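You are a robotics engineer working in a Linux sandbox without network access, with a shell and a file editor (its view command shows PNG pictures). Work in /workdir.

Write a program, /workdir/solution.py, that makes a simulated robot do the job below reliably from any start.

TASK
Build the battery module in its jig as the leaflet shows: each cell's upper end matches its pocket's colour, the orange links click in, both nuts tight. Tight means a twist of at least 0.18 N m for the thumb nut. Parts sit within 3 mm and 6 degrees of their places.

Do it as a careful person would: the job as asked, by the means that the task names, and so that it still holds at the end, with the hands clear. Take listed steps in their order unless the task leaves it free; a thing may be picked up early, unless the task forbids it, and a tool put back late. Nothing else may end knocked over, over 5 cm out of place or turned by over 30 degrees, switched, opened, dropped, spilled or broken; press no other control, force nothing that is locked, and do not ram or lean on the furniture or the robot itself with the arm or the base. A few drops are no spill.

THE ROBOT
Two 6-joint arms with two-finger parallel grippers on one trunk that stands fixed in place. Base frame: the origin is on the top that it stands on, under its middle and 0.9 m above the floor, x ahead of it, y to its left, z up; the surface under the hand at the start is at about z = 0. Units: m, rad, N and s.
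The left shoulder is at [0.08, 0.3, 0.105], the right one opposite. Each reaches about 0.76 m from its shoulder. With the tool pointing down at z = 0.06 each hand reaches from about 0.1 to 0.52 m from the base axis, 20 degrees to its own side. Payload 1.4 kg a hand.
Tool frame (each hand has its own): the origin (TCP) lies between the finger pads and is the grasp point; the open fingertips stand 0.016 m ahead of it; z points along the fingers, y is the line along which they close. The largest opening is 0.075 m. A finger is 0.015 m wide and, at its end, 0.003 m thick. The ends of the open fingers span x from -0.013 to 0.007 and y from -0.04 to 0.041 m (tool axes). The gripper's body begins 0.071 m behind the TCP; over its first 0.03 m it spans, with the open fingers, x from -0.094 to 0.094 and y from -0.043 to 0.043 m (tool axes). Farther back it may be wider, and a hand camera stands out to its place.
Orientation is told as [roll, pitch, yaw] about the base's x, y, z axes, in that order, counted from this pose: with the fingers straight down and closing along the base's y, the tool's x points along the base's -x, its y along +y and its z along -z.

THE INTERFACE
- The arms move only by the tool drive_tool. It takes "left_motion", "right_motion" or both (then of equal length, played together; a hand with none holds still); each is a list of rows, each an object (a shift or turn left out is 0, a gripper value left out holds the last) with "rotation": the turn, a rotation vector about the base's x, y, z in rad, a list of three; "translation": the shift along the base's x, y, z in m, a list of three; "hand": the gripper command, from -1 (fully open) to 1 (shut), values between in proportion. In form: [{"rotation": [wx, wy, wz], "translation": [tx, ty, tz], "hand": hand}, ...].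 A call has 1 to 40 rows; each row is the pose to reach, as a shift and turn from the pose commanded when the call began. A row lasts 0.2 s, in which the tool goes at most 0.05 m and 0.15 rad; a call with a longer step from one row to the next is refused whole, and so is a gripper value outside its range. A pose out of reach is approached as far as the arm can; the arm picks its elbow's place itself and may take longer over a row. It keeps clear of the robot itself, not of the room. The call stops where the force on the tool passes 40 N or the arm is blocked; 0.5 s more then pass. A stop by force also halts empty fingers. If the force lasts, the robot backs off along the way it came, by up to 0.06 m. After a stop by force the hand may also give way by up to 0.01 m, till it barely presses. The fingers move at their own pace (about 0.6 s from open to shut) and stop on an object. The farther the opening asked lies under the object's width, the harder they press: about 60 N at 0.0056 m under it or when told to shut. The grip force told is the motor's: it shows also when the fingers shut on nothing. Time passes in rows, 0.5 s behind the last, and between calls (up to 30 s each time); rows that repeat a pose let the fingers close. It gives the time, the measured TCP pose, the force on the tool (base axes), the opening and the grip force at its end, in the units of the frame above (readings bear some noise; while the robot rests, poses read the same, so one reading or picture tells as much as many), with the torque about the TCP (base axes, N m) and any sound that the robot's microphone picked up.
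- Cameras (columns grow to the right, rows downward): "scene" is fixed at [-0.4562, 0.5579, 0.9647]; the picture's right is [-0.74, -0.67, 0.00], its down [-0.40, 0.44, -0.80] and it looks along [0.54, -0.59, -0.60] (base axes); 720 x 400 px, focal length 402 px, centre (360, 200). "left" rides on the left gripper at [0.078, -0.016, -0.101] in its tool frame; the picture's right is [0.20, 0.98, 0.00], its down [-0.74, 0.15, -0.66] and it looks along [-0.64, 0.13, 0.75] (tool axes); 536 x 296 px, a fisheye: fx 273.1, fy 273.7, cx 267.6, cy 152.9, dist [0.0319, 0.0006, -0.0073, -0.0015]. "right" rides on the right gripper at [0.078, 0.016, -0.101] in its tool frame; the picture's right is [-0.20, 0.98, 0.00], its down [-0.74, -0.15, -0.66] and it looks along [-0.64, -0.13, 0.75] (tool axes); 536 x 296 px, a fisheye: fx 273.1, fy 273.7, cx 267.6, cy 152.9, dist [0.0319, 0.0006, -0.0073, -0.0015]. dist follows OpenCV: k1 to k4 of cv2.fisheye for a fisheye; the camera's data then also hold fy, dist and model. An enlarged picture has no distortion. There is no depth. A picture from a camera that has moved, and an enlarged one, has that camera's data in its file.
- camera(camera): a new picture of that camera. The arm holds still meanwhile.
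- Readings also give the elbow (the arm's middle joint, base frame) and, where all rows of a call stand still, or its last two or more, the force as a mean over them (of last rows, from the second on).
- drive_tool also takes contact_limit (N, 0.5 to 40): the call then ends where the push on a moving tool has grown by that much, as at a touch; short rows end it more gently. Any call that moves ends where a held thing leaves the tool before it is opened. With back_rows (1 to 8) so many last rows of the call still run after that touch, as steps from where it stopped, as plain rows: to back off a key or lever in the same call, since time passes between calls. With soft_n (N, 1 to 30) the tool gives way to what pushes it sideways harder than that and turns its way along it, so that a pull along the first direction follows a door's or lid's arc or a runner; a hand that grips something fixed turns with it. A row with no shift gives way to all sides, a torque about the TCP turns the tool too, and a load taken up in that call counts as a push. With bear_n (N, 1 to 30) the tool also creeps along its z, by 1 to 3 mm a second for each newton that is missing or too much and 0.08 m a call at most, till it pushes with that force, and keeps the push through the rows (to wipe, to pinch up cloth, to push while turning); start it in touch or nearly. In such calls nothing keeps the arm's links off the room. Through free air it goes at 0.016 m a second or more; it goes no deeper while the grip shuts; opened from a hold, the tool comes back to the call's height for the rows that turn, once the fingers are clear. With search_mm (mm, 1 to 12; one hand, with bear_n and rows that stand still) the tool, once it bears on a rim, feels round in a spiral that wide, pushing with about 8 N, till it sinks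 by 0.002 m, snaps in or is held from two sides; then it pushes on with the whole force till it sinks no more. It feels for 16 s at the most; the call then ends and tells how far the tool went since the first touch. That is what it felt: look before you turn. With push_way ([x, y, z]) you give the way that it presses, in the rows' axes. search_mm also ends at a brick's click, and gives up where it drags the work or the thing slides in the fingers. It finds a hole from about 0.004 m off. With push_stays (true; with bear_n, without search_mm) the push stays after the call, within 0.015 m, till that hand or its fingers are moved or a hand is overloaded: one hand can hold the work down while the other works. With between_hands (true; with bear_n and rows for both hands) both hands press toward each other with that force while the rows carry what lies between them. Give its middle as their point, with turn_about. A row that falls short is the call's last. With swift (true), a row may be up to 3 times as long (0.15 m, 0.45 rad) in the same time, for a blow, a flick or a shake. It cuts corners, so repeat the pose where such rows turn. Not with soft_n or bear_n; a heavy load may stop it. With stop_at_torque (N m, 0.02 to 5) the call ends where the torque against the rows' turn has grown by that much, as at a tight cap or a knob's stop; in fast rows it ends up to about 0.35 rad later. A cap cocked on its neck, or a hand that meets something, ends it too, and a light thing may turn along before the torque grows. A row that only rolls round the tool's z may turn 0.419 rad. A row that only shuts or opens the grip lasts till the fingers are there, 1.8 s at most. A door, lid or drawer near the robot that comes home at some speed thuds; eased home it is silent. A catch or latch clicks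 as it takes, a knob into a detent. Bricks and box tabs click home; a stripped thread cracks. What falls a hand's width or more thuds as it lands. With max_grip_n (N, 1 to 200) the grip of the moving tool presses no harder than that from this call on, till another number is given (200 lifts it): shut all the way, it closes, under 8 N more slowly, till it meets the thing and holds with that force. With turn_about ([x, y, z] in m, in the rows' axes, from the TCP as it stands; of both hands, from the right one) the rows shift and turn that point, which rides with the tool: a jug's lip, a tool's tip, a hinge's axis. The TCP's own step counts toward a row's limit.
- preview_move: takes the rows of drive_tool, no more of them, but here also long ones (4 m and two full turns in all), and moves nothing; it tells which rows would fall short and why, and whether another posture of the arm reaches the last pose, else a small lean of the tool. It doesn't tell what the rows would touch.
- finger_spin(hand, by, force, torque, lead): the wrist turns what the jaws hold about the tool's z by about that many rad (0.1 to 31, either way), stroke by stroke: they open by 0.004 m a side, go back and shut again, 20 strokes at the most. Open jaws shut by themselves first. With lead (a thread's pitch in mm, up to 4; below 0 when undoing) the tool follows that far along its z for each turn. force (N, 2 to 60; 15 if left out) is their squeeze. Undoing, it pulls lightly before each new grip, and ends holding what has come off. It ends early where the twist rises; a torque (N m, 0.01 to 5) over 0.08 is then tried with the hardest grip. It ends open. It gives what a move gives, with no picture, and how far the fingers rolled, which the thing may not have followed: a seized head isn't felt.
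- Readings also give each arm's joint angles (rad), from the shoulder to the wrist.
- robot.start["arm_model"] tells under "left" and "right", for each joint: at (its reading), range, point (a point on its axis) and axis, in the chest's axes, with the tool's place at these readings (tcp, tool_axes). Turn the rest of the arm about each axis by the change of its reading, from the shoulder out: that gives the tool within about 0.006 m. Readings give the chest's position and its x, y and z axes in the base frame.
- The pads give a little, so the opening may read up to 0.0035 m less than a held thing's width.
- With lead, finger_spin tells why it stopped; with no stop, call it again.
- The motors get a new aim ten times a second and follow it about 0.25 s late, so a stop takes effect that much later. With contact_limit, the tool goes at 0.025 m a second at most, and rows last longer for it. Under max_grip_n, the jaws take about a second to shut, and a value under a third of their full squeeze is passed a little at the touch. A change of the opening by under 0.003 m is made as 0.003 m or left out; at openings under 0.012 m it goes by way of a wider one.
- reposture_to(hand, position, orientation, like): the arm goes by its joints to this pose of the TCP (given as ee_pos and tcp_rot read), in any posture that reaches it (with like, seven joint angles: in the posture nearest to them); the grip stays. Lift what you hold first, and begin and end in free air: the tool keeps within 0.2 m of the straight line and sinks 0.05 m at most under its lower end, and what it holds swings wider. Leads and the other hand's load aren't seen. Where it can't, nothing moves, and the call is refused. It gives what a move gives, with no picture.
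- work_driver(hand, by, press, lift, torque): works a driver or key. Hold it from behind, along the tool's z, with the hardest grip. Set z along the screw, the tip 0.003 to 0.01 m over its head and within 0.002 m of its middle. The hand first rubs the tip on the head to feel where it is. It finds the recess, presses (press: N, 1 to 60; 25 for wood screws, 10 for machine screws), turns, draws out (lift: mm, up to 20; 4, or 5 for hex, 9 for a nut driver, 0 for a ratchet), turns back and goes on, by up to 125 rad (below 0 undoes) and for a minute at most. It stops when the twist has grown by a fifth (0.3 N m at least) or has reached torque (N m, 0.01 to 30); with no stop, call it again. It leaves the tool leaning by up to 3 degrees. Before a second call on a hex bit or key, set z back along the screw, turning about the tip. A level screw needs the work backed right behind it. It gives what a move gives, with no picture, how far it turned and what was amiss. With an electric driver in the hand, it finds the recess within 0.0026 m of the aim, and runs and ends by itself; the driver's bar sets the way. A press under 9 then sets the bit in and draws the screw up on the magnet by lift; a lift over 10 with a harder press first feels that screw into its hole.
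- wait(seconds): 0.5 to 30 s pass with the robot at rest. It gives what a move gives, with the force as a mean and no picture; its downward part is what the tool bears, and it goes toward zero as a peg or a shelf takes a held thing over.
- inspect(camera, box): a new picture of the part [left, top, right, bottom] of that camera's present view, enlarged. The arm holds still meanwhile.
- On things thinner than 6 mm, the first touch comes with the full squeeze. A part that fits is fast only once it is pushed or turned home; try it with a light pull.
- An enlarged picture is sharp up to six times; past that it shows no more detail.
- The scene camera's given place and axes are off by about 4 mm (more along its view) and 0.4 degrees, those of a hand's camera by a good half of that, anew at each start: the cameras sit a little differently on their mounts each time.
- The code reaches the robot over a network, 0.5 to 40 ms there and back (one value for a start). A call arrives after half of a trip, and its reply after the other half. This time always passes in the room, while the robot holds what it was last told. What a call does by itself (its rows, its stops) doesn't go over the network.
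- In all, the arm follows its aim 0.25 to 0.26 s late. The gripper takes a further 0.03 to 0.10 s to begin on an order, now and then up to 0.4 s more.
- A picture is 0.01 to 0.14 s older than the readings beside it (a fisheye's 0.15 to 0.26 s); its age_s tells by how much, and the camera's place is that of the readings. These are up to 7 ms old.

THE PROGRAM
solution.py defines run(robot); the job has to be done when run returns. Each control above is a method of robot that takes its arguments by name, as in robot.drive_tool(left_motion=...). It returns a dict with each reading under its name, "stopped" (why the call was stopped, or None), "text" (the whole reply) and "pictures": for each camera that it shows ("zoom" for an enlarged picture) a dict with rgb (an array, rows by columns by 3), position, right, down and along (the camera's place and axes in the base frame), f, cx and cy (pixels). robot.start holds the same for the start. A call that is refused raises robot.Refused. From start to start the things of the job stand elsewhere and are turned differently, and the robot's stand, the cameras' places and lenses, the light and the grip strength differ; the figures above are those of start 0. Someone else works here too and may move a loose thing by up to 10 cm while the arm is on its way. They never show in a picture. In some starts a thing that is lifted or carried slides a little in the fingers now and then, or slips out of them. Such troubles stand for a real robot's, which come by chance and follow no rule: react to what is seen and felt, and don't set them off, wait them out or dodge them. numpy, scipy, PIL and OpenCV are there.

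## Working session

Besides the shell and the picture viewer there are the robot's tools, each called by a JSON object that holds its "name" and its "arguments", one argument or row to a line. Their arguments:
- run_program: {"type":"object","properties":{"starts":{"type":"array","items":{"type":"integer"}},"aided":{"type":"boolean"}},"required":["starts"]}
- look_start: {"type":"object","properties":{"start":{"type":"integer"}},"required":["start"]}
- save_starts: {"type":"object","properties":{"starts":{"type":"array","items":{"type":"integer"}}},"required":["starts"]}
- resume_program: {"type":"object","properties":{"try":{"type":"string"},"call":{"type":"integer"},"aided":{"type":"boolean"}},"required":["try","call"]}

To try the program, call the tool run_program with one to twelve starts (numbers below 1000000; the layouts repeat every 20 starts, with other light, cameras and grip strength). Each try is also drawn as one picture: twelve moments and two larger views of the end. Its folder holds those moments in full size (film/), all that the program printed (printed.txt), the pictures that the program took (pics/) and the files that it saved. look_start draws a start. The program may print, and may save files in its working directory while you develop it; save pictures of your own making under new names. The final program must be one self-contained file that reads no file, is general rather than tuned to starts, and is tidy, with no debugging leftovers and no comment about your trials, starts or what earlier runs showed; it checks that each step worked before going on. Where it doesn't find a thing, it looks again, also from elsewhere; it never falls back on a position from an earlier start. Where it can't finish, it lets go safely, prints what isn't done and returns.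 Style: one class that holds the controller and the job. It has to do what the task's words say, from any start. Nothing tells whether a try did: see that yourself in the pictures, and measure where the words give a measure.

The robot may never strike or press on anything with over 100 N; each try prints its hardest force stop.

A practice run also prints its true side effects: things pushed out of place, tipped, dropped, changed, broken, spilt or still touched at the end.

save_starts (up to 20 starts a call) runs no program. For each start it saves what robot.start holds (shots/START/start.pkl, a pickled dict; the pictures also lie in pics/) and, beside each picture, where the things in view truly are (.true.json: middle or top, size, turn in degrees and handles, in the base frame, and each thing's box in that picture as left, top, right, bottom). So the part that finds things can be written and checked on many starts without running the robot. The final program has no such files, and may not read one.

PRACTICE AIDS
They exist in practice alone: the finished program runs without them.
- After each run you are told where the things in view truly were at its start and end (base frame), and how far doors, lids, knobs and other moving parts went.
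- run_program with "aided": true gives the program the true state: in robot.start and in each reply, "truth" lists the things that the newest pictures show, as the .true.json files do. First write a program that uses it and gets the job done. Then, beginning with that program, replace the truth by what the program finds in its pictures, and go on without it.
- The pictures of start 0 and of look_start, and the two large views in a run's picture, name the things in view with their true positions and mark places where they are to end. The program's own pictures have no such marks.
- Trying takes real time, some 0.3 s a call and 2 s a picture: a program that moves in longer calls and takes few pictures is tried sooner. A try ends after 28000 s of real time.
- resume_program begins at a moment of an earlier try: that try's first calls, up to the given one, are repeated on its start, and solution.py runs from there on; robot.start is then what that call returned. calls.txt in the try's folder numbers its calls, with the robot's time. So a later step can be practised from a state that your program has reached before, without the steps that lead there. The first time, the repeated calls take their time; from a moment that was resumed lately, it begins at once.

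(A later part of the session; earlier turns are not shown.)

View /tmp/m.png

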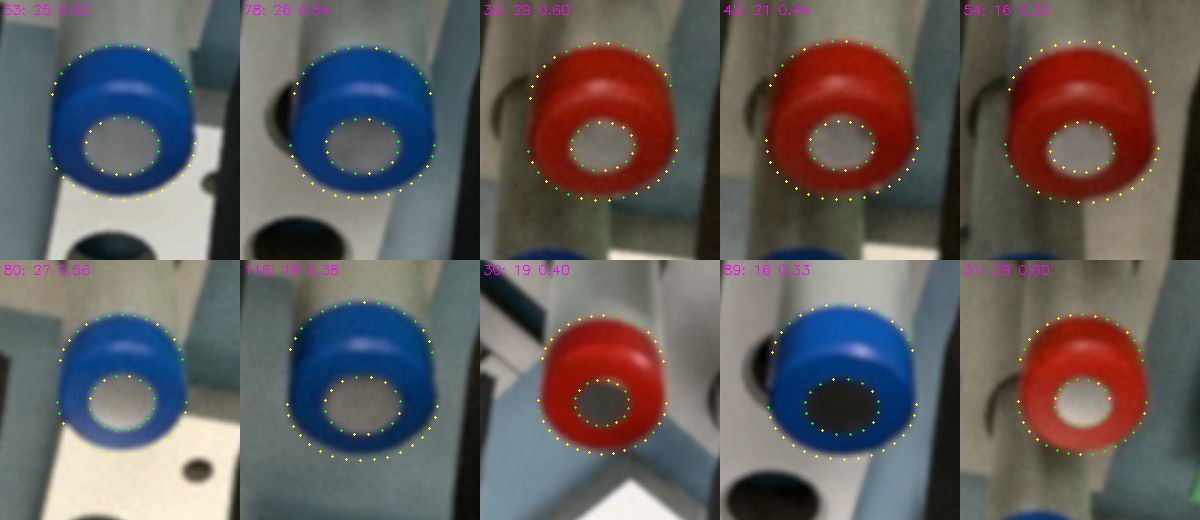

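View /tmp/n.png

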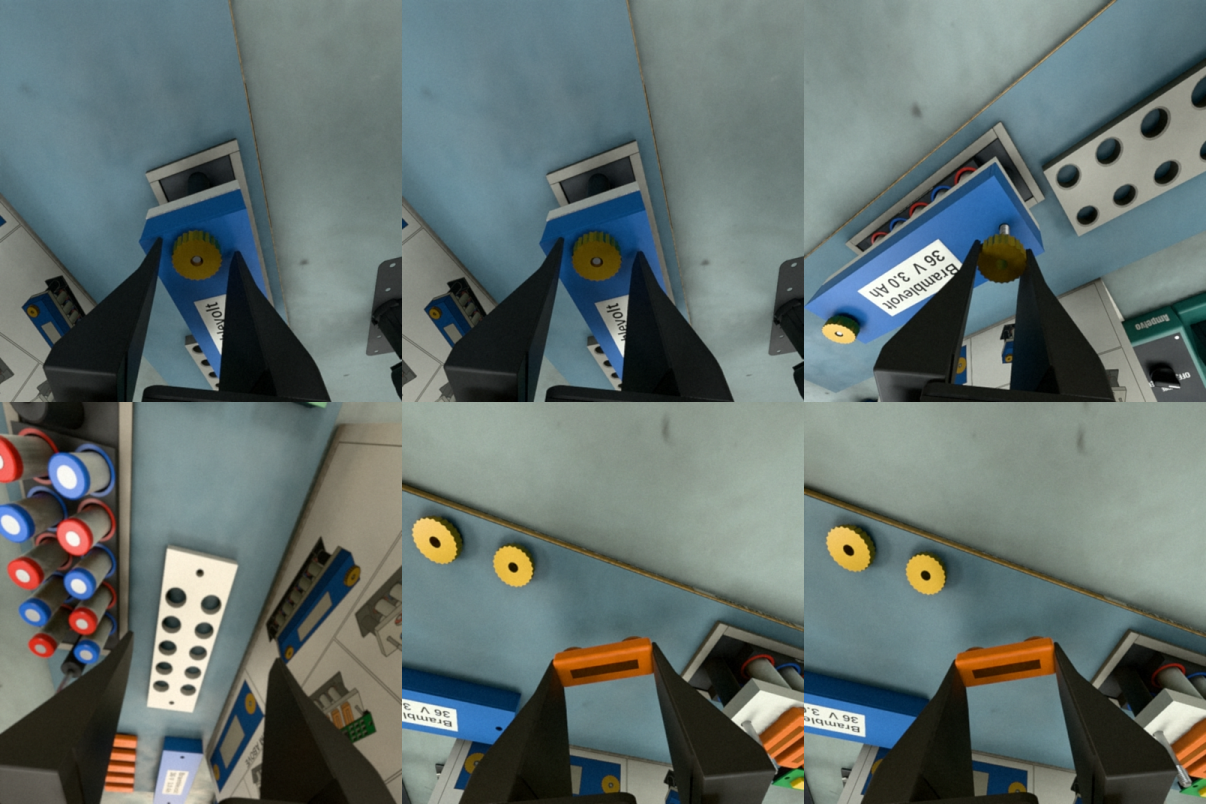

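```bash
cd /workdir/src; wc -l *.py; cat core.py
```

```text
  435 core.py
  239 ctl.py
  101 devtail.py
  480 job.py
   29 x1.py
    2 x2.py
    6 x3.py
 1292 total
"""Builds the battery module: cells, upper holder, links, protection board, lid and thumb nuts.

Lengths are in mm and angles in rad. Poses are 4 x 4 matrices. A part's frame lies in the middle of
its underside. A hand's frame lies at its TCP, with z toward the wrist and x away from its camera.
"""

import colorsys
import itertools
from types import SimpleNamespace

import cv2
import numpy as np
from scipy.optimize import least_squares
from scipy.spatial.transform import Rotation

HANDS = ("left", "right")
JOINTS = [0, 1, 3, 4, 5, 6]
STRAIGHTEST_ELBOW = 0.85
DEG = np.pi / 180

# A finger's cross-sections: height, front edge, and the inner and outer face beyond half the opening.
FINGER = np.array([[-15.5, 4.3, 0.0, 2.65], [-8.6, 10.8, 0.0, 4.0], [-0.6, 18.0, 0.1, 5.45],
                   [9.4, 27.2, 0.7, 7.1], [19.4, 36.3, 1.35, 10.7], [34.4, 49.9, 2.3, 17.1],
                   [49.4, 63.4, 3.15, 23.4], [70.0, 82.0, 3.15, 27.0]])
FINGER_BACK = -6.2
FINGER_TIP = 15.5
WIDEST = 75.0
GRIP_FORCE, RUNNING_GRIP, TIGHTENING_GRIP = 30, 25, 48
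TIGHT = 0.25

MAT = 12.0
TRAVEL = 168.0
WIDE_BOX = [100, 0, 436, 170]

# The module, in the frame of its base. Even pockets are red, odd ones blue.
POCKETS = np.array([[(i // 5 - 0.5) * 33, (i % 5 - 2) * 28] for i in range(10)])
STUDS = np.array([[0.0, -82.0], [0.0, 82.0]])
CELL = 65.0
POCKET_FLOOR, POCKET_RIM, POST_TOP, STUD_TOP = 5.0, 19.0, 62.0, 113.0
LINK_SEAT, HOLDER_TOP, LID_TOP, THREAD_TOP = 72.0, 74.0, 100.5, 106.0

# Offsets (x, y, yaw) that are tried in turn where a part does not go in at once.
SEARCH = [(0, 0, 0)] * 2 + [(x * reach, y * reach, yaw * reach * DEG) for reach in (1, 1.8) for x, y, yaw in (
    (0, 1, 0), (0, -1, 0), (1, 0, 0), (-1, 0, 0), (0, 0, 0.5), (0, 0, -0.5), (0.7, 0.7, 0), (-0.7, -0.7, 0),
    (0.7, -0.7, 0), (-0.7, 0.7, 0))]

# Weights of red, green and blue that make a colour stand out.
BRIGHT = np.array([1, 1, 1]) / 3
RED = np.array([1, -0.5, -0.5])
BLUE = np.array([-0.7, -0.3, 1])
GREEN = np.array([-0.5, 1, -0.5])
ORANGE = np.array([1, 0, -1.0])
YELLOW = np.array([0.5, 0.5, -1])

# How far a fit may leave its guess: along x, y, z and about them.
FREE = (20, 20, 20, 6 * DEG, 6 * DEG, 6 * DEG)
LYING = (10, 10, 1.5, 0.3 * DEG, 0.3 * DEG, 6 * DEG)


def pose(xyz=(0, 0, 0), yaw=0.0, roll=0.0, pitch=0.0):
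    result = np.eye(4)
    result[:3, :3] = Rotation.from_euler("xyz", [roll, pitch, yaw]).as_matrix()
    result[:len(xyz), 3] = xyz
    return result


def from_twist(twist):
    result = np.eye(4)
    result[:3, :3], result[:3, 3] = cv2.Rodrigues(np.array(twist[3:], float))[0], twist[:3]
    return result


def to_twist(frame):
    return np.r_[frame[:3, 3], Rotation.from_matrix(frame[:3, :3]).as_rotvec()]


def inverse(frame):
    return np.linalg.inv(frame)


def apply(frame, points):
    return np.asarray(points, float) @ frame[:3, :3].T + frame[:3, 3]


def gap(start, end):
    """Shift and turn, along the room's axes, that lead from one pose to another."""
    return np.r_[end[:3, 3] - start[:3, 3], Rotation.from_matrix(end[:3, :3] @ start[:3, :3].T).as_rotvec()]


def shifted(frame, change):
    """The pose after a shift and turn along the room's axes."""
    result = from_twist(np.r_[change, np.zeros(6 - len(change))])
    result[:3, :3] = result[:3, :3] @ frame[:3, :3]
    result[:3, 3] += frame[:3, 3]
    return result


def raised(frame, height):
    return shifted(frame, [0, 0, height])


def at_height(frame, z):
    return raised(frame, z - frame[2, 3])


def yaw_of(frame):
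    return np.arctan2(frame[1, 0], frame[0, 0])


def lean_of(frame):
    return np.arccos(np.clip(frame[2, 2], -1, 1))


def upright(frame):
    return pose(frame[:3, 3], yaw_of(frame))


def between(start, end, stride):
    """Poses along the straight way from start to end, both included."""
    a, b = (np.r_[frame[:3, 3], Rotation.from_matrix(frame[:3, :3]).as_euler("xyz")] for frame in (start, end))
    count = int(max(np.linalg.norm(b[:3] - a[:3]) / stride, np.linalg.norm(b[3:] - a[3:]) / 0.12)) + 2
    return [pose([x, y, z], yaw, roll, pitch) for x, y, z, roll, pitch, yaw in np.linspace(a, b, count)]


def distance(a, b):
    """Distance between two poses as seen from above."""
    return np.linalg.norm(a[:2, 3] - b[:2, 3])


# A part's look is a table of points on its edges. Each row holds the point, the edge's direction,
# the direction across it, and the colour weights under which the picture gets darker that way.

def line_edge(start, end, across, colour, count=8):
    start, end = np.array(start, float), np.array(end, float)
    along = (end - start) / np.linalg.norm(end - start)
    points = start + (np.arange(count)[:, None] + 0.5) / count * (end - start)
    return np.c_[points, np.tile(np.r_[along, across, colour], (count, 1))]


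def round_edge(xy, z, radius, colour, count=16):
    angles = np.arange(count) * 2 * np.pi / count
    out = np.c_[np.cos(angles), np.sin(angles), np.zeros(count)]
    return np.c_[np.r_[xy, z] + radius * out, np.cross([0, 0, 1], out), out, np.tile(colour, (count, 1))]


def oblong_edge(half_x, half_y, z, colour, counts=(16, 30)):
    return np.vstack([line_edge([-half_x, s * half_y, z], [half_x, s * half_y, z], [0, s, 0], colour, counts[0])
                      for s in (-1, 1)]
                     + [line_edge([s * half_x, -half_y, z], [s * half_x, half_y, z], [s, 0, 0], colour, counts[1])
                        for s in (-1, 1)])


def facing(edges, eye):
    """Which of these edge points have their outer side toward the eye."""
    return ((eye - edges[:, :3]) * edges[:, 6:9]).sum(1) > 0


def outline(top, bottom, eye):
    """An upright body's outline: its top edge on the far side and its bottom edge on the near side."""
    return np.where(facing(top, eye)[:, None], bottom, top)


def rod_edge(xy, low, high, radius, eye, colour, count=8):
    """The two sides of an upright cylinder as seen from the eye."""
    sight = eye[:2] - xy
    turn = np.arccos(min(1, radius / np.linalg.norm(sight)))
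    sides = []
    for angle in np.arctan2(sight[1], sight[0]) + np.array([-turn, turn]):
        out = np.array([np.cos(angle), np.sin(angle), 0])
        sides.append(line_edge(np.r_[xy, low] + radius * out, np.r_[xy, high] + radius * out, out, colour, count))
    return np.vstack(sides)


def rod_points(xy, low, high, radius):
    return np.vstack([round_edge(xy, z, radius, BRIGHT, 12)[:, :3] for z in (low, high)])


def finger_look(eye):
    edges = []
    for side in (-1, 1):
        front = np.c_[FINGER[:, 1], side * (WIDEST / 2 + FINGER[:, 2]), FINGER[:, 0]]
        back = np.c_[np.full(len(FINGER), FINGER_BACK), side * (WIDEST / 2 + FINGER[:, 3]), FINGER[:, 0]]
        for i in range(6):
            edges += [line_edge(front[i], front[i + 1], [0, -side, 0], -BRIGHT, 5),
                      line_edge(back[i], back[i + 1], [0, side, 0], -BRIGHT, 5)]
        edges.append(line_edge(back[0] - [0, side * 1.4, 0], back[0] - [0, side * 0.5, 0], [0, 0, -1], -BRIGHT, 4))
    return np.vstack(edges)


def base_look(eye):
    edges = []
    for i, pocket in enumerate(POCKETS):
        colour = (RED, BLUE)[i % 2]
        edges += [round_edge(pocket, POCKET_RIM, 13.2, colour), round_edge(pocket, POCKET_RIM, 11.1, -colour)]
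    edges += [rod_edge(stud, 28, 58, 9, eye, -BRIGHT) for stud in STUDS]
    return np.vstack(edges)


def cell_look(upper, lower=None):
    """A cell's upper cap and, if that colour is given, its lower cap as well."""
    def look(eye):
        edges = [round_edge([0, 0], CELL, 3.8 if upper is RED else 4.5, -upper),
                 outline(round_edge([0, 0], CELL - 0.3, 9, upper, 32), round_edge([0, 0], CELL - 8.8, 9, upper, 32), eye)]
        if lower is not None:
            foot, collar = round_edge([0, 0], 0.3, 9, lower, 32), round_edge([0, 0], 8.8, 9, lower, 32)
            near = facing(foot, eye)
            collar[:, 6:9] = [0, 0, 1]
            edges += [foot[near], collar[near]]
        return np.vstack(edges)
    return look


def holder_look(eye):
    return np.vstack([oblong_edge(30, 95, 12, BRIGHT)] + [round_edge(xy, 12, 9.8, -BRIGHT) for xy in POCKETS]
                     + [round_edge(xy, 12, 3.4, -BRIGHT, 12) for xy in STUDS])


def link_look(eye):
    return np.vstack([oblong_edge(18, 3, 13, -RED, (8, 2)),
                      outline(*(oblong_edge(25.9, 9.3, z, ORANGE, (20, 10)) for z in (11.8, 3.9)), eye)])


def board_look(eye):
    return np.vstack([oblong_edge(22, 88, 13, GREEN)] + [round_edge(xy, 13, 3.4, -GREEN) for xy in STUDS])


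def lid_look(eye):
    return np.vstack([outline(oblong_edge(30, 95, 26.5, BLUE), oblong_edge(30, 95, 0, BLUE), eye),
                      oblong_edge(17.2, 42, 26.5, BRIGHT, (8, 14))] + [round_edge(xy, 26.5, 3.4, -BRIGHT) for xy in STUDS])


def nut_look(eye):
    return np.vstack([round_edge([0, 0], 13, 3.25, -YELLOW, 32),
                      outline(round_edge([0, 0], 13, 12.7, YELLOW, 36), round_edge([0, 0], 4.2, 12.7, YELLOW, 36), eye)])


def kind(name, look, colour, hues, size, face, span, grip, held_look=None):
    """A kind of part. Its coloured face lies at height face; it is span wide where the TCP takes it, at height grip."""
    return SimpleNamespace(name=name, look=look, held_look=held_look or look, colour=colour, hues=hues,
                           size=np.array(size), round=size[0] == size[1], face=face, span=span, grip=grip)


RED_CELL = kind("red cell", cell_look(RED), RED, (-25, 14), (18, 18, CELL), CELL - 2, 18, CELL - 4, cell_look(RED, BLUE))
BLUE_CELL = kind("blue cell", cell_look(BLUE), BLUE, (190, 245), (18, 18, CELL), CELL - 2, 18, CELL - 4, cell_look(BLUE, RED))
HOLDER = kind("upper holder", holder_look, BRIGHT, None, (60, 190, 12), 12, 60, 18)
LINK = kind("link", link_look, ORANGE, (11, 40), (52, 19, 13), 9, 52, 21.5)
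BOARD = kind("protection board", board_look, GREEN, (100, 180), (44, 176, 22), 13, 34, 30.5)
LID = kind("lid", lid_look, BLUE, (190, 245), (60, 190, 26.5), 20, 60, 20)
NUT = kind("thumb nut", nut_look, YELLOW, (31, 68), (26, 26, 13), 10, 25, 20)
KIT = [(RED_CELL, 5), (BLUE_CELL, 5), (HOLDER, 1), (LINK, 5), (BOARD, 1), (LID, 1), (NUT, 2)]
KINDS = [kind for kind, _ in KIT]
PLATES = [HOLDER, BOARD, LID]


def rim_of(kind, placed):
    """Points round a part's top and bottom."""
    half_x, half_y, height = kind.size * [0.5, 0.5, 1]
    return apply(placed, np.vstack([(round_edge([0, 0], z, half_x, BRIGHT) if kind.round else
                                     oblong_edge(half_x, half_y, z, BRIGHT))[:, :3] for z in (height, 0)]))


def project(view, points):
    seen = apply(view.inward, points)
    return seen[..., :2] / np.maximum(seen[..., 2:], 1) * view.focal + view.centre


def on_level(view, pixels, z):
    """Where the rays through these pixels meet the level plane at height z."""
    pixels = np.asarray(pixels, float)
    rays = np.c_[(pixels - view.centre) / view.focal, np.ones(len(pixels))] @ view.camera[:3, :3].T
    eye = view.camera[:3, 3]
    return (eye + rays * ((z - eye[2]) / np.minimum(rays[:, 2:], -1e-3)))[:, :2]


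def without(view, *bodies):
    """The view with the outline of each body (a cloud of points) counted as hidden."""
    hidden = view.hidden.copy()
    for points in bodies:
        hull = cv2.convexHull(np.clip(project(view, points), -9000, 9000).astype(np.int32))
        cv2.fillConvexPoly(hidden, hull, 1)
        cv2.polylines(hidden, [hull], True, 1, 5)
    return SimpleNamespace(**{**vars(view), "hidden": hidden})


def in_sight(view, pixels):
    size = np.array(view.hidden.shape[::-1])
    column, row = np.clip(np.round(pixels), 0, size - 1).astype(int).T
    return (pixels > 2).all(1) & (pixels < size - 3).all(1) & (view.hidden[row, column] == 0)


def match_edges(view, edges, placed, window):
    """For each edge point in sight: the point, the picture's edge nearby, its normal, and if there is one."""
    edges = edges[in_sight(view, project(view, apply(placed, edges[:, :3])))]
    if len(edges) == 0:
        return edges[:, :3], np.zeros((0, 2)), np.zeros((0, 2)), np.zeros(0, bool)
    at, along, across = (project(view, apply(placed, edges[:, :3] + 0.1 * step))
                         for step in (0, edges[:, 3:6], edges[:, 6:9]))
    normal = (along - at)[:, ::-1] * [1, -1]
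    normal *= (np.sign((normal * (across - at)).sum(1)) / (np.linalg.norm(normal, axis=1) + 1e-9))[:, None]
    steps = np.arange(-window - 1, window + 1.01, 0.5)
    grid = (at[:, None] + steps[:, None] * normal[:, None]).astype(np.float32)
    colours = cv2.remap(view.rgb, grid[..., 0], grid[..., 1], cv2.INTER_LINEAR, borderMode=cv2.BORDER_REPLICATE)
    level = (colours * edges[:, None, 9:]).sum(2)
    drop = level[:, :-2] - level[:, 2:]
    best = np.argmax(drop[:, 1:-1] * (1 - 0.3 * (steps[2:-2] / window) ** 2), axis=1) + 1
    before, peak, after = (drop[np.arange(len(best)), best + i] for i in (-1, 0, 1))
    offset = steps[best + 1] + np.clip((before - after) / np.minimum(before - 2 * peak + after, -1e-6) / 4, -0.5, 0.5)
    return edges[:, :3], at + offset[:, None] * normal, normal, (peak > 4) & (peak >= before) & (peak >= after)


def fit(view, look, guess, freedom, windows=(10, 6, 3, 2)):
    """Lays a look on the picture. Gives its pose, how many edge points agree, and their share."""
    placed, prior = guess, np.diag(1 / np.square(freedom))
    for window in windows:
        edges = look(apply(inverse(placed), view.camera[:3, 3]))
        points, found, normal, good = match_edges(view, edges, placed, window)
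        if good.sum() < 6:
            return SimpleNamespace(pose=guess, count=0, share=0.0)
        points, found, normal = points[good], found[good], normal[good]
        for _ in range(4):
            relative = view.inward @ placed
            seen = apply(relative, points)
            miss = ((project(view, apply(placed, points)) - found) * normal).sum(1)
            slope = np.c_[normal, -(normal * seen[:, :2]).sum(1) / seen[:, 2]] * view.focal / seen[:, 2:]
            slope = slope @ relative[:3, :3]
            jacobian = np.c_[slope, np.cross(points, slope)]
            weighted = jacobian.T / (1 + (6 * miss / window) ** 2)
            pull = weighted @ miss + prior @ to_twist(inverse(guess) @ placed)
            placed = placed @ from_twist(-np.linalg.solve(weighted @ jacobian + prior, pull))
    count = int((np.abs(miss) < 1.2).sum())
    return SimpleNamespace(pose=placed, count=count, share=count / len(good))


def patches(view, colour, z):
    """Outlines of the patches of a colour, at several thresholds, laid on the level plane at height z."""
    total = view.rgb.sum(2)
    if colour is BRIGHT:
        strength, thresholds = total / np.median(total[view.hidden == 0]), (1.9, 1.65, 1.45, 1.3, 1.15)
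    else:
        strength, thresholds = view.rgb @ colour.astype(np.float32) / (total + 30), (0.26, 0.19, 0.14, 0.1, 0.065, 0.04)
    for threshold in thresholds:
        mask = ((strength > threshold) & (view.hidden == 0)).astype(np.uint8)
        for contour in cv2.findContours(mask, cv2.RETR_LIST, cv2.CHAIN_APPROX_NONE)[0]:
            if cv2.contourArea(contour, oriented=True) < -40:
                yield on_level(view, contour[:, 0], z).astype(np.float32)


def round_patches(view, colour, z, smallest, largest):
    """The middles of the round patches of a colour whose radius lies in this range."""
    middles = []
    for patch in patches(view, colour, z):
        middle, radius = cv2.minEnclosingCircle(patch)
        if (smallest < radius < largest and cv2.contourArea(cv2.convexHull(patch)) > 0.65 * np.pi * radius ** 2
                and all(np.hypot(*np.subtract(middle, other)) > radius for other in middles)):
            middles.append(middle)
    return middles


def find_base(view, near=None):
    """The module base, told by the chequer of its pocket rims, or None. Near a known pose seven rims will do."""
    red, blue = (round_patches(view, colour, MAT + POCKET_RIM, 10.5, 17) for colour in (RED, BLUE))
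    rims, pattern = np.array([complex(*middle) for middle in red + blue]), POCKETS @ [1, 1j]
    wrong_colour = 99 * (np.arange(10)[:, None] % 2 != (np.arange(len(rims)) >= len(red)))
    best = []
    for a, b in np.argwhere(np.abs(np.abs(rims[:, None] - rims) - 28) < 4.5):
        for pocket in (0, 1, 2, 3, 5, 6, 7, 8):
            turn = (rims[b] - rims[a]) / 28j
            middle = rims[a] - pattern[pocket] * turn
            placed = pose([middle.real, middle.imag, MAT], np.angle(turn))
            miss = np.abs((middle + pattern * turn)[:, None] - rims) + wrong_colour
            pairs = [(i, j) for i, j in enumerate(miss.argmin(1)) if miss[i, j] < 7]
            if len(pairs) > len(best) and (near is None or distance(near, placed) < 40 and abs(gap(near, placed)[5]) < 0.5):
                best, guess = pairs, placed
    if len(best) < (9 if near is None else 7):
        return None
    pockets, seen = np.array(best).T
    points = np.c_[POCKETS[pockets], np.full(len(best), POCKET_RIM)]
    pixels = project(view, np.c_[rims[seen].real, rims[seen].imag, np.full(len(best), MAT + POCKET_RIM)])
    twist = least_squares(lambda x: np.r_[(project(view, apply(guess @ from_twist(x), points)) - pixels).ravel(),
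                                          x / FREE], np.zeros(6), x_scale=FREE).x
    found = fit(view, base_look, guess @ from_twist(twist), FREE, (8, 5, 3, 2))
    return found.pose if found.share > 0.55 else None


def find_parts(view, kind):
    """The poses of the parts of a kind that lie or stand on the mat."""
    guesses, level = [], MAT + kind.face
    if kind.round:
        radius = kind.size[0] / 2
        guesses = [pose([*xy, MAT]) for xy in round_patches(view, kind.colour, level, 0.85 * radius, 1.2 * radius + 3)]
    else:
        wanted = np.sort(kind.size[:2])
        for patch in patches(view, kind.colour, level):
            middle, sides, angle = cv2.minAreaRect(patch)
            guess = pose([*middle, MAT], (angle + 90 * ((sides[0] > sides[1]) != (kind.size[0] > kind.size[1]))) * DEG)
            if ((np.sort(sides) > 0.9 * wanted - 2).all() and (np.sort(sides) < 1.08 * wanted + 1.2 * kind.size[2]).all()
                    and all(distance(guess, other) > 4 for other in guesses)):
                guesses.append(guess)
    found = []
    for result in sorted((fit(view, kind.look, guess, LYING, (14, 9, 5, 3, 2)) for guess in guesses),
                         key=lambda result: -result.share):
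        if (result.share > 0.55 and result.count > 24 and abs(result.pose[2, 3] - MAT) < 7
                and all(distance(result.pose, other) > 12 for other in found) and coloured(view, kind, result.pose)):
            found.append(result.pose)
    return [oriented(view, kind, placed) for placed in found]


def colours_at(view, points):
    """The colours at those of these points that are in sight."""
    pixels = project(view, points)
    column, row = np.round(pixels[in_sight(view, pixels)]).astype(int).T
    return view.rgb[row, column]


def coloured(view, kind, placed):
    """Whether a part at this pose shows its colour, near the edge of its face."""
    half_x, half_y = kind.size[:2] / 2 - 2.2
    top = max(kind.face, kind.size[2] * (kind is not BOARD))
    points = round_edge([0, 0], top, half_x, RED) if kind.round else oblong_edge(half_x, half_y, top, RED)
    colours = colours_at(view, apply(placed, points[:, :3]))
    if len(colours) < 6:
        return False
    hue, saturation, _ = colorsys.rgb_to_hsv(*np.median(colours, axis=0))
    if kind.hues is None:
        return saturation < 0.28
    return saturation > 0.22 and kind.hues[0] < (360 * hue + 60) % 360 - 60 < kind.hues[1]


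def oriented(view, kind, placed):
    """Of a part's two like poses the one with its x ahead; for the board, with its connector toward its -y."""
    flip = np.cos(yaw_of(placed)) < 0
    if kind is BOARD:
        ends = [(colours_at(view, apply(placed, round_edge([0, y], 19, 4, RED)[:, :3])) @ ORANGE).sum() for y in (-62, 62)]
        flip = ends[1] > ends[0]
    return placed @ pose(yaw=np.pi * flip)
```

```bash
cd /workdir/src; cat ctl.py
```

```text
class ModuleBuilder:
    """Drives the two arms and does the job."""

    def __init__(self, robot):
        self.robot = robot
        self.readings = robot.start
        self.arms = {hand: self.new_arm(hand) for hand in HANDS}
        self.base = None
        self.main, self.helper = HANDS
        self.loose, self.fitted = [], []
        self.snaps, self.twists = 0, []

    # ---- Kinematics ----

    def new_arm(self, hand):
        start = self.robot.start
        model, picture = start["arm_model"][hand], start["pictures"][hand]
        chest = np.array(start["chest position"])
        axes = np.array(model["axis"])[JOINTS]
        tool, camera = pose(1000 * (chest + model["tcp"])), pose(1000 * np.array(picture["position"]))
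        tool[:3, :3] = Rotation.from_matrix(np.array(model["tool_axes"]).T * [-1, 1, -1]).as_matrix()
        camera[:3, :3] = Rotation.from_matrix(np.c_[picture["right"], picture["down"], picture["along"]]).as_matrix()
        limits = np.array(model["range"])[JOINTS] + [0.03, -0.03]
        limits[2, 0] = STRAIGHTEST_ELBOW
        return SimpleNamespace(
            axes=axes / np.linalg.norm(axes, axis=1)[:, None], pivots=1000 * (chest + np.array(model["point"])[JOINTS]),
            home=np.array(model["at"])[JOINTS], limits=limits, tool=tool,
            mount=inverse(self.read_pose(hand)) @ camera, offsets=np.zeros(6), shift=np.zeros(3),
            aim=self.read_pose(hand), rests=1, sightings=[], held=None, side=1 if hand == "left" else -1,
            lens=(picture["f"], [picture["cx"], picture["cy"]], picture["rgb"].shape[1::-1]))

    def read_pose(self, hand):
        roll, pitch, yaw = self.readings[hand + "_tcp_rot"]
        return pose(1000 * np.array(self.readings[hand + "_ee_pos"]), yaw, roll, pitch)

    def read_joints(self, hand):
        return np.array(self.readings[hand + "_joint angles"])[JOINTS]

    def width(self, hand):
        return 1000 * self.readings[hand + "_width"]

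    def chain(self, hand, joints):
        """The hand's pose at these joint angles, and its Jacobian."""
        arm, frame, axes, pivots = self.arms[hand], np.eye(4), [], []
        for axis, pivot, angle in zip(arm.axes, arm.pivots, joints - arm.home):
            axes.append(frame[:3, :3] @ axis)
            pivots.append(apply(frame, pivot))
            link = from_twist(np.r_[pivot, angle * axis])
            link[:3, 3] -= link[:3, :3] @ pivot
            frame = frame @ link
        frame = frame @ arm.tool
        return frame, np.c_[np.cross(axes, frame[:3, 3] - np.array(pivots)), axes].T

    def correction(self, hand, joints):
        """What turns a pose as read into the true one, in this posture."""
        arm = self.arms[hand]
        return pose(arm.shift) @ self.chain(hand, joints + arm.offsets)[0] @ inverse(self.chain(hand, joints)[0])

    def hand_pose(self, hand):
        return self.correction(hand, self.read_joints(hand)) @ self.read_pose(hand)

    def solve(self, hand, goal, joints=None):
        """Joint readings that bring the hand to the goal, and the pose reached: at a limit it leans."""
        arm = self.arms[hand]
        joints = self.read_joints(hand) if joints is None else joints
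        weights = np.array([1, 1, 1, 30, 30, 100])
        for _ in range(25):
            frame, jacobian = self.chain(hand, joints + arm.offsets)
            frame = shifted(frame, arm.shift)
            miss, jacobian = weights * gap(frame, goal), weights[:, None] * jacobian
            step = np.linalg.lstsq(jacobian, miss, rcond=None)[0]
            allowed = np.clip(joints + step, *arm.limits.T) - joints
            free = np.abs(allowed - step) < 1e-9
            allowed[free] = np.linalg.lstsq(jacobian[:, free], miss - jacobian[:, ~free] @ allowed[~free], rcond=None)[0]
            moved = np.clip(joints + allowed / max(1, np.abs(allowed).max() / 0.4), *arm.limits.T)
            if np.abs(moved - joints).max() < 2e-5:
                break
            joints = moved
        return joints, frame

    def reaches(self, hand, goal, lean=0.5 * DEG):
        miss = gap(self.solve(hand, goal)[1], goal)
        return np.linalg.norm(miss[:3]) < 1 and np.linalg.norm(miss[3:5]) < lean and abs(miss[5]) < 0.5 * DEG + lean / 4

    # ---- Motion ----

    def drive(self, hand, changes, opening=None, **options):
        """Plays rows, each a shift and turn from the commanded pose, and keeps track of that pose."""
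        arm = self.arms[hand]
        rows = [{"translation": [float(v) / 1000 for v in change[:3]], "rotation": [float(v) for v in change[3:]]}
                for change in changes]
        if opening is not None:
            rows[0]["hand"] = float(np.clip(1 - 2 * opening / WIDEST, -1, 1))
        self.readings = self.robot.drive_tool(**{hand + "_motion": rows}, **options)
        whole = not self.readings["stopped"] and "out of reach" not in self.readings["text"]
        arm.aim = shifted(arm.aim, changes[-1])
        if not whole:
            self.reset_aim(hand)
        self.snaps += "snap" in self.readings["text"]
        return whole

    def reset_aim(self, hand):
        """Takes the pose as read for the commanded one, after a stop or a push has shifted that unseen."""
        self.arms[hand].aim, self.arms[hand].rests = self.read_pose(hand), 0

    def refine_aim(self, hand):
        """In free air the hand comes to rest, on average, where it is commanded."""
        arm = self.arms[hand]
        slack = gap(arm.aim, self.read_pose(hand))
        arm.rests = 1 if np.linalg.norm(slack[:3]) > 11 else min(arm.rests + 1, 8)
        arm.aim = shifted(arm.aim, slack / arm.rests)

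    def withdraw(self, hand, goal):
        """Goes from a push to a pose in free air."""
        for _ in range(4):
            self.move(hand, goal, stride=10)
            self.reset_aim(hand)
            if self.hand_pose(hand)[2, 3] > goal[2, 3] - 5:
                return
        raise RuntimeError(f"the {hand} hand does not come clear")

    def follow(self, hand, frames, opening=None):
        """Leads the hand through these poses and comes to rest. False if it was stopped."""
        arm, joints = self.arms[hand], self.read_joints(hand)
        slack, aims = gap(self.read_pose(hand), arm.aim), [arm.aim]
        for i, frame in enumerate(frames, 1):
            joints, reached = self.solve(hand, frame, joints)
            aim = shifted(inverse(self.correction(hand, joints)) @ reached, (1 - i / len(frames)) * slack)
            step, last = gap(aims[-1], aim), aims[-1]
            count = int(max(np.linalg.norm(step[:3]) / 45, np.linalg.norm(step[3:]) / 0.14)) + 1
            aims += [shifted(last, step * (k + 1) / count) for k in range(count)]
        aims = aims[1:] + aims[-1:] * 2
        return all(self.drive(hand, [gap(arm.aim, aim) for aim in aims[first:first + 40]], opening)
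                   for first in range(0, len(aims), 40))

    def move(self, hand, goal, opening=None, stride=30):
        return self.follow(hand, between(self.hand_pose(hand), goal, stride)[1:], opening)

    def route(self, hand, goal):
        """Poses that lead over all that stands on the way, to the goal or above it."""
        held, points = self.arms[hand].held, self.obstacles()
        hang, radius = FINGER_TIP, 55
        if held:
            corners = rim_of(held.kind, held.relative)
            hang, radius = max(hang, -corners[:, 2].min()), max(radius, np.linalg.norm(corners[:, :2], axis=1).max() + 15)
        frames, heights = between(self.hand_pose(hand), goal, 25), []
        for frame in frames:
            away = np.linalg.norm(points[:, :2] - frame[:2, 3], axis=1)
            tops = (points[:, 2] - np.clip(away - radius, 0, 60))[away < radius + 90]
            heights.append(max(frame[2, 3], tops.max(initial=MAT + 20) + hang + 15))
        heights = np.minimum(np.maximum.accumulate(heights), np.maximum.accumulate(heights[::-1])[::-1])
        heights[:-1] = np.maximum(heights[:-1], heights[1:])
        return [at_height(frame, z) for frame, z in zip(frames, heights)]

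    def travel(self, hand, goal, opening=None):
        """Rises, crosses over, and stops at or above the goal."""
        for _ in range(5):
            frames = self.route(hand, goal)
            if frames[0][2, 3] > self.hand_pose(hand)[2, 3] + 4 and not self.move(hand, frames[0]):
                continue
            self.follow(hand, frames[1:], opening)
            self.refine_aim(hand)
            if np.linalg.norm(gap(self.hand_pose(hand), frames[-1])[:3]) < 10:
                return
        raise RuntimeError(f"the {hand} hand does not get where it is sent")

    def grip(self, hand, opening, **options):
        self.drive(hand, [np.zeros(6)] * 2, opening, **options)

    def settle(self, hand, goal, tolerance=0.6, tries=5):
        """Works off what friction leaves between the hand and the goal. False if something is in the way."""
        goal = self.solve(hand, goal)[1]
        for attempt in range(tries + 1):
            miss = gap(self.hand_pose(hand), goal)
            size = max(np.linalg.norm(miss[:3] * [1, 1, 0.6]), 80 * np.linalg.norm(miss[3:]))
            if size < tolerance or size > 10 or attempt == tries:
                return size < 3.5
            self.drive(hand, [miss] * 2)

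    # ---- Vision ----

    def look(self, hand, points=None):
        """A picture from the hand's camera, enlarged round these points if there are any."""
        box = WIDE_BOX
        if points is not None:
            focal, centre, size = self.arms[hand].lens
            seen = apply(inverse(self.hand_pose(hand) @ self.arms[hand].mount), points)
            radius = np.linalg.norm(seen[:, :2], axis=1, keepdims=True)
            pixels = seen[:, :2] / radius * np.arctan2(radius, seen[:, 2:]) * 1.01 * focal + centre
            low, high = pixels.min(0) - 8, pixels.max(0) + 8
            if (low > 0).all() and (high < size).all():
                box = [int(value) for value in (*low, *high)]
        return self.new_view(hand, self.robot.inspect(camera=hand, box=box)["pictures"]["zoom"])

    def new_view(self, hand, picture):
        frame = self.hand_pose(hand)
        camera = frame @ self.arms[hand].mount
        view = SimpleNamespace(rgb=cv2.GaussianBlur(picture["rgb"].astype(np.float32), (0, 0), 0.7),
                               focal=picture["f"], centre=np.array([picture["cx"], picture["cy"]]) - 0.5,
                               camera=camera, inward=inverse(camera), hand=frame,
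                               hidden=np.zeros(picture["rgb"].shape[:2], np.uint8))
        bodies = [[(x, y, z) for x in (-8, 94) for y in (-43, 43) for z in (66, 90)]]
        for side in (-1, 1):
            for part in (FINGER[:4], FINGER[3:]):
                bodies.append([(x, side * (self.width(hand) / 2 + y), z) for z, front, inner, outer in part
                               for x, y in ((front, inner), (FINGER_BACK, inner), (FINGER_BACK, outer))])
        return without(view, *(apply(frame, body) for body in bodies))

    def calibrate_mount(self, hand, view):
        """Finds the camera's true place on the hand from the outline of the open fingers."""
        view.hidden[:] = 0
        freedom = (4, 4, 4, 0.3 * DEG, 0.3 * DEG, 0.3 * DEG)
        best = max((fit(view, finger_look, view.hand @ pose([0, y, z]), freedom, (14, 8, 4, 2))
                    for y in (-4, 0, 4) for z in (-6, 0, 6)), key=lambda found: found.count)
        if best.share > 0.7:
            self.arms[hand].mount = inverse(best.pose) @ view.camera
        return best.share > 0.7

    def calibrate_arm(self, hand, view, base):
        """Adds a sighting of the module base and fits the joints' offsets to all of this arm's sightings."""
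        arm = self.arms[hand]
        arm.sightings.append((self.read_joints(hand), self.read_pose(hand), inverse(view.hand) @ base))
        anchored = any(other.sightings for other in self.arms.values() if other is not arm)
        anchor = self.base if anchored else base
        offsets = np.array([1.0 if anchored else 0.01, 0.7, 0.7, 2.5, 2.5, 2.5]) * DEG
        spread = np.r_[offsets, [15, 15, 8] if anchored else [0.1, 0.1, 8], [0.01, 0.01, 1e-4] if anchored else [50, 50, 1]]
        noise = np.array([1, 1, 0.7, 0.25 * DEG, 0.25 * DEG, 0.6 * DEG])

        def misses(values):
            arm.offsets, arm.shift = values[:6], values[6:9]
            placed = pose(np.r_[anchor[:2, 3] + values[9:11], MAT], yaw_of(anchor) + values[11])
            return np.concatenate([gap(self.correction(hand, joints) @ read @ seen, placed) / noise
                                   for joints, read, seen in arm.sightings] + [values / spread])

        values = least_squares(misses, np.zeros(12), x_scale=spread).x
        self.last_misses = misses(values)
        self.base = pose(np.r_[anchor[:2, 3] + values[9:11], MAT], yaw_of(anchor) + values[11])
```

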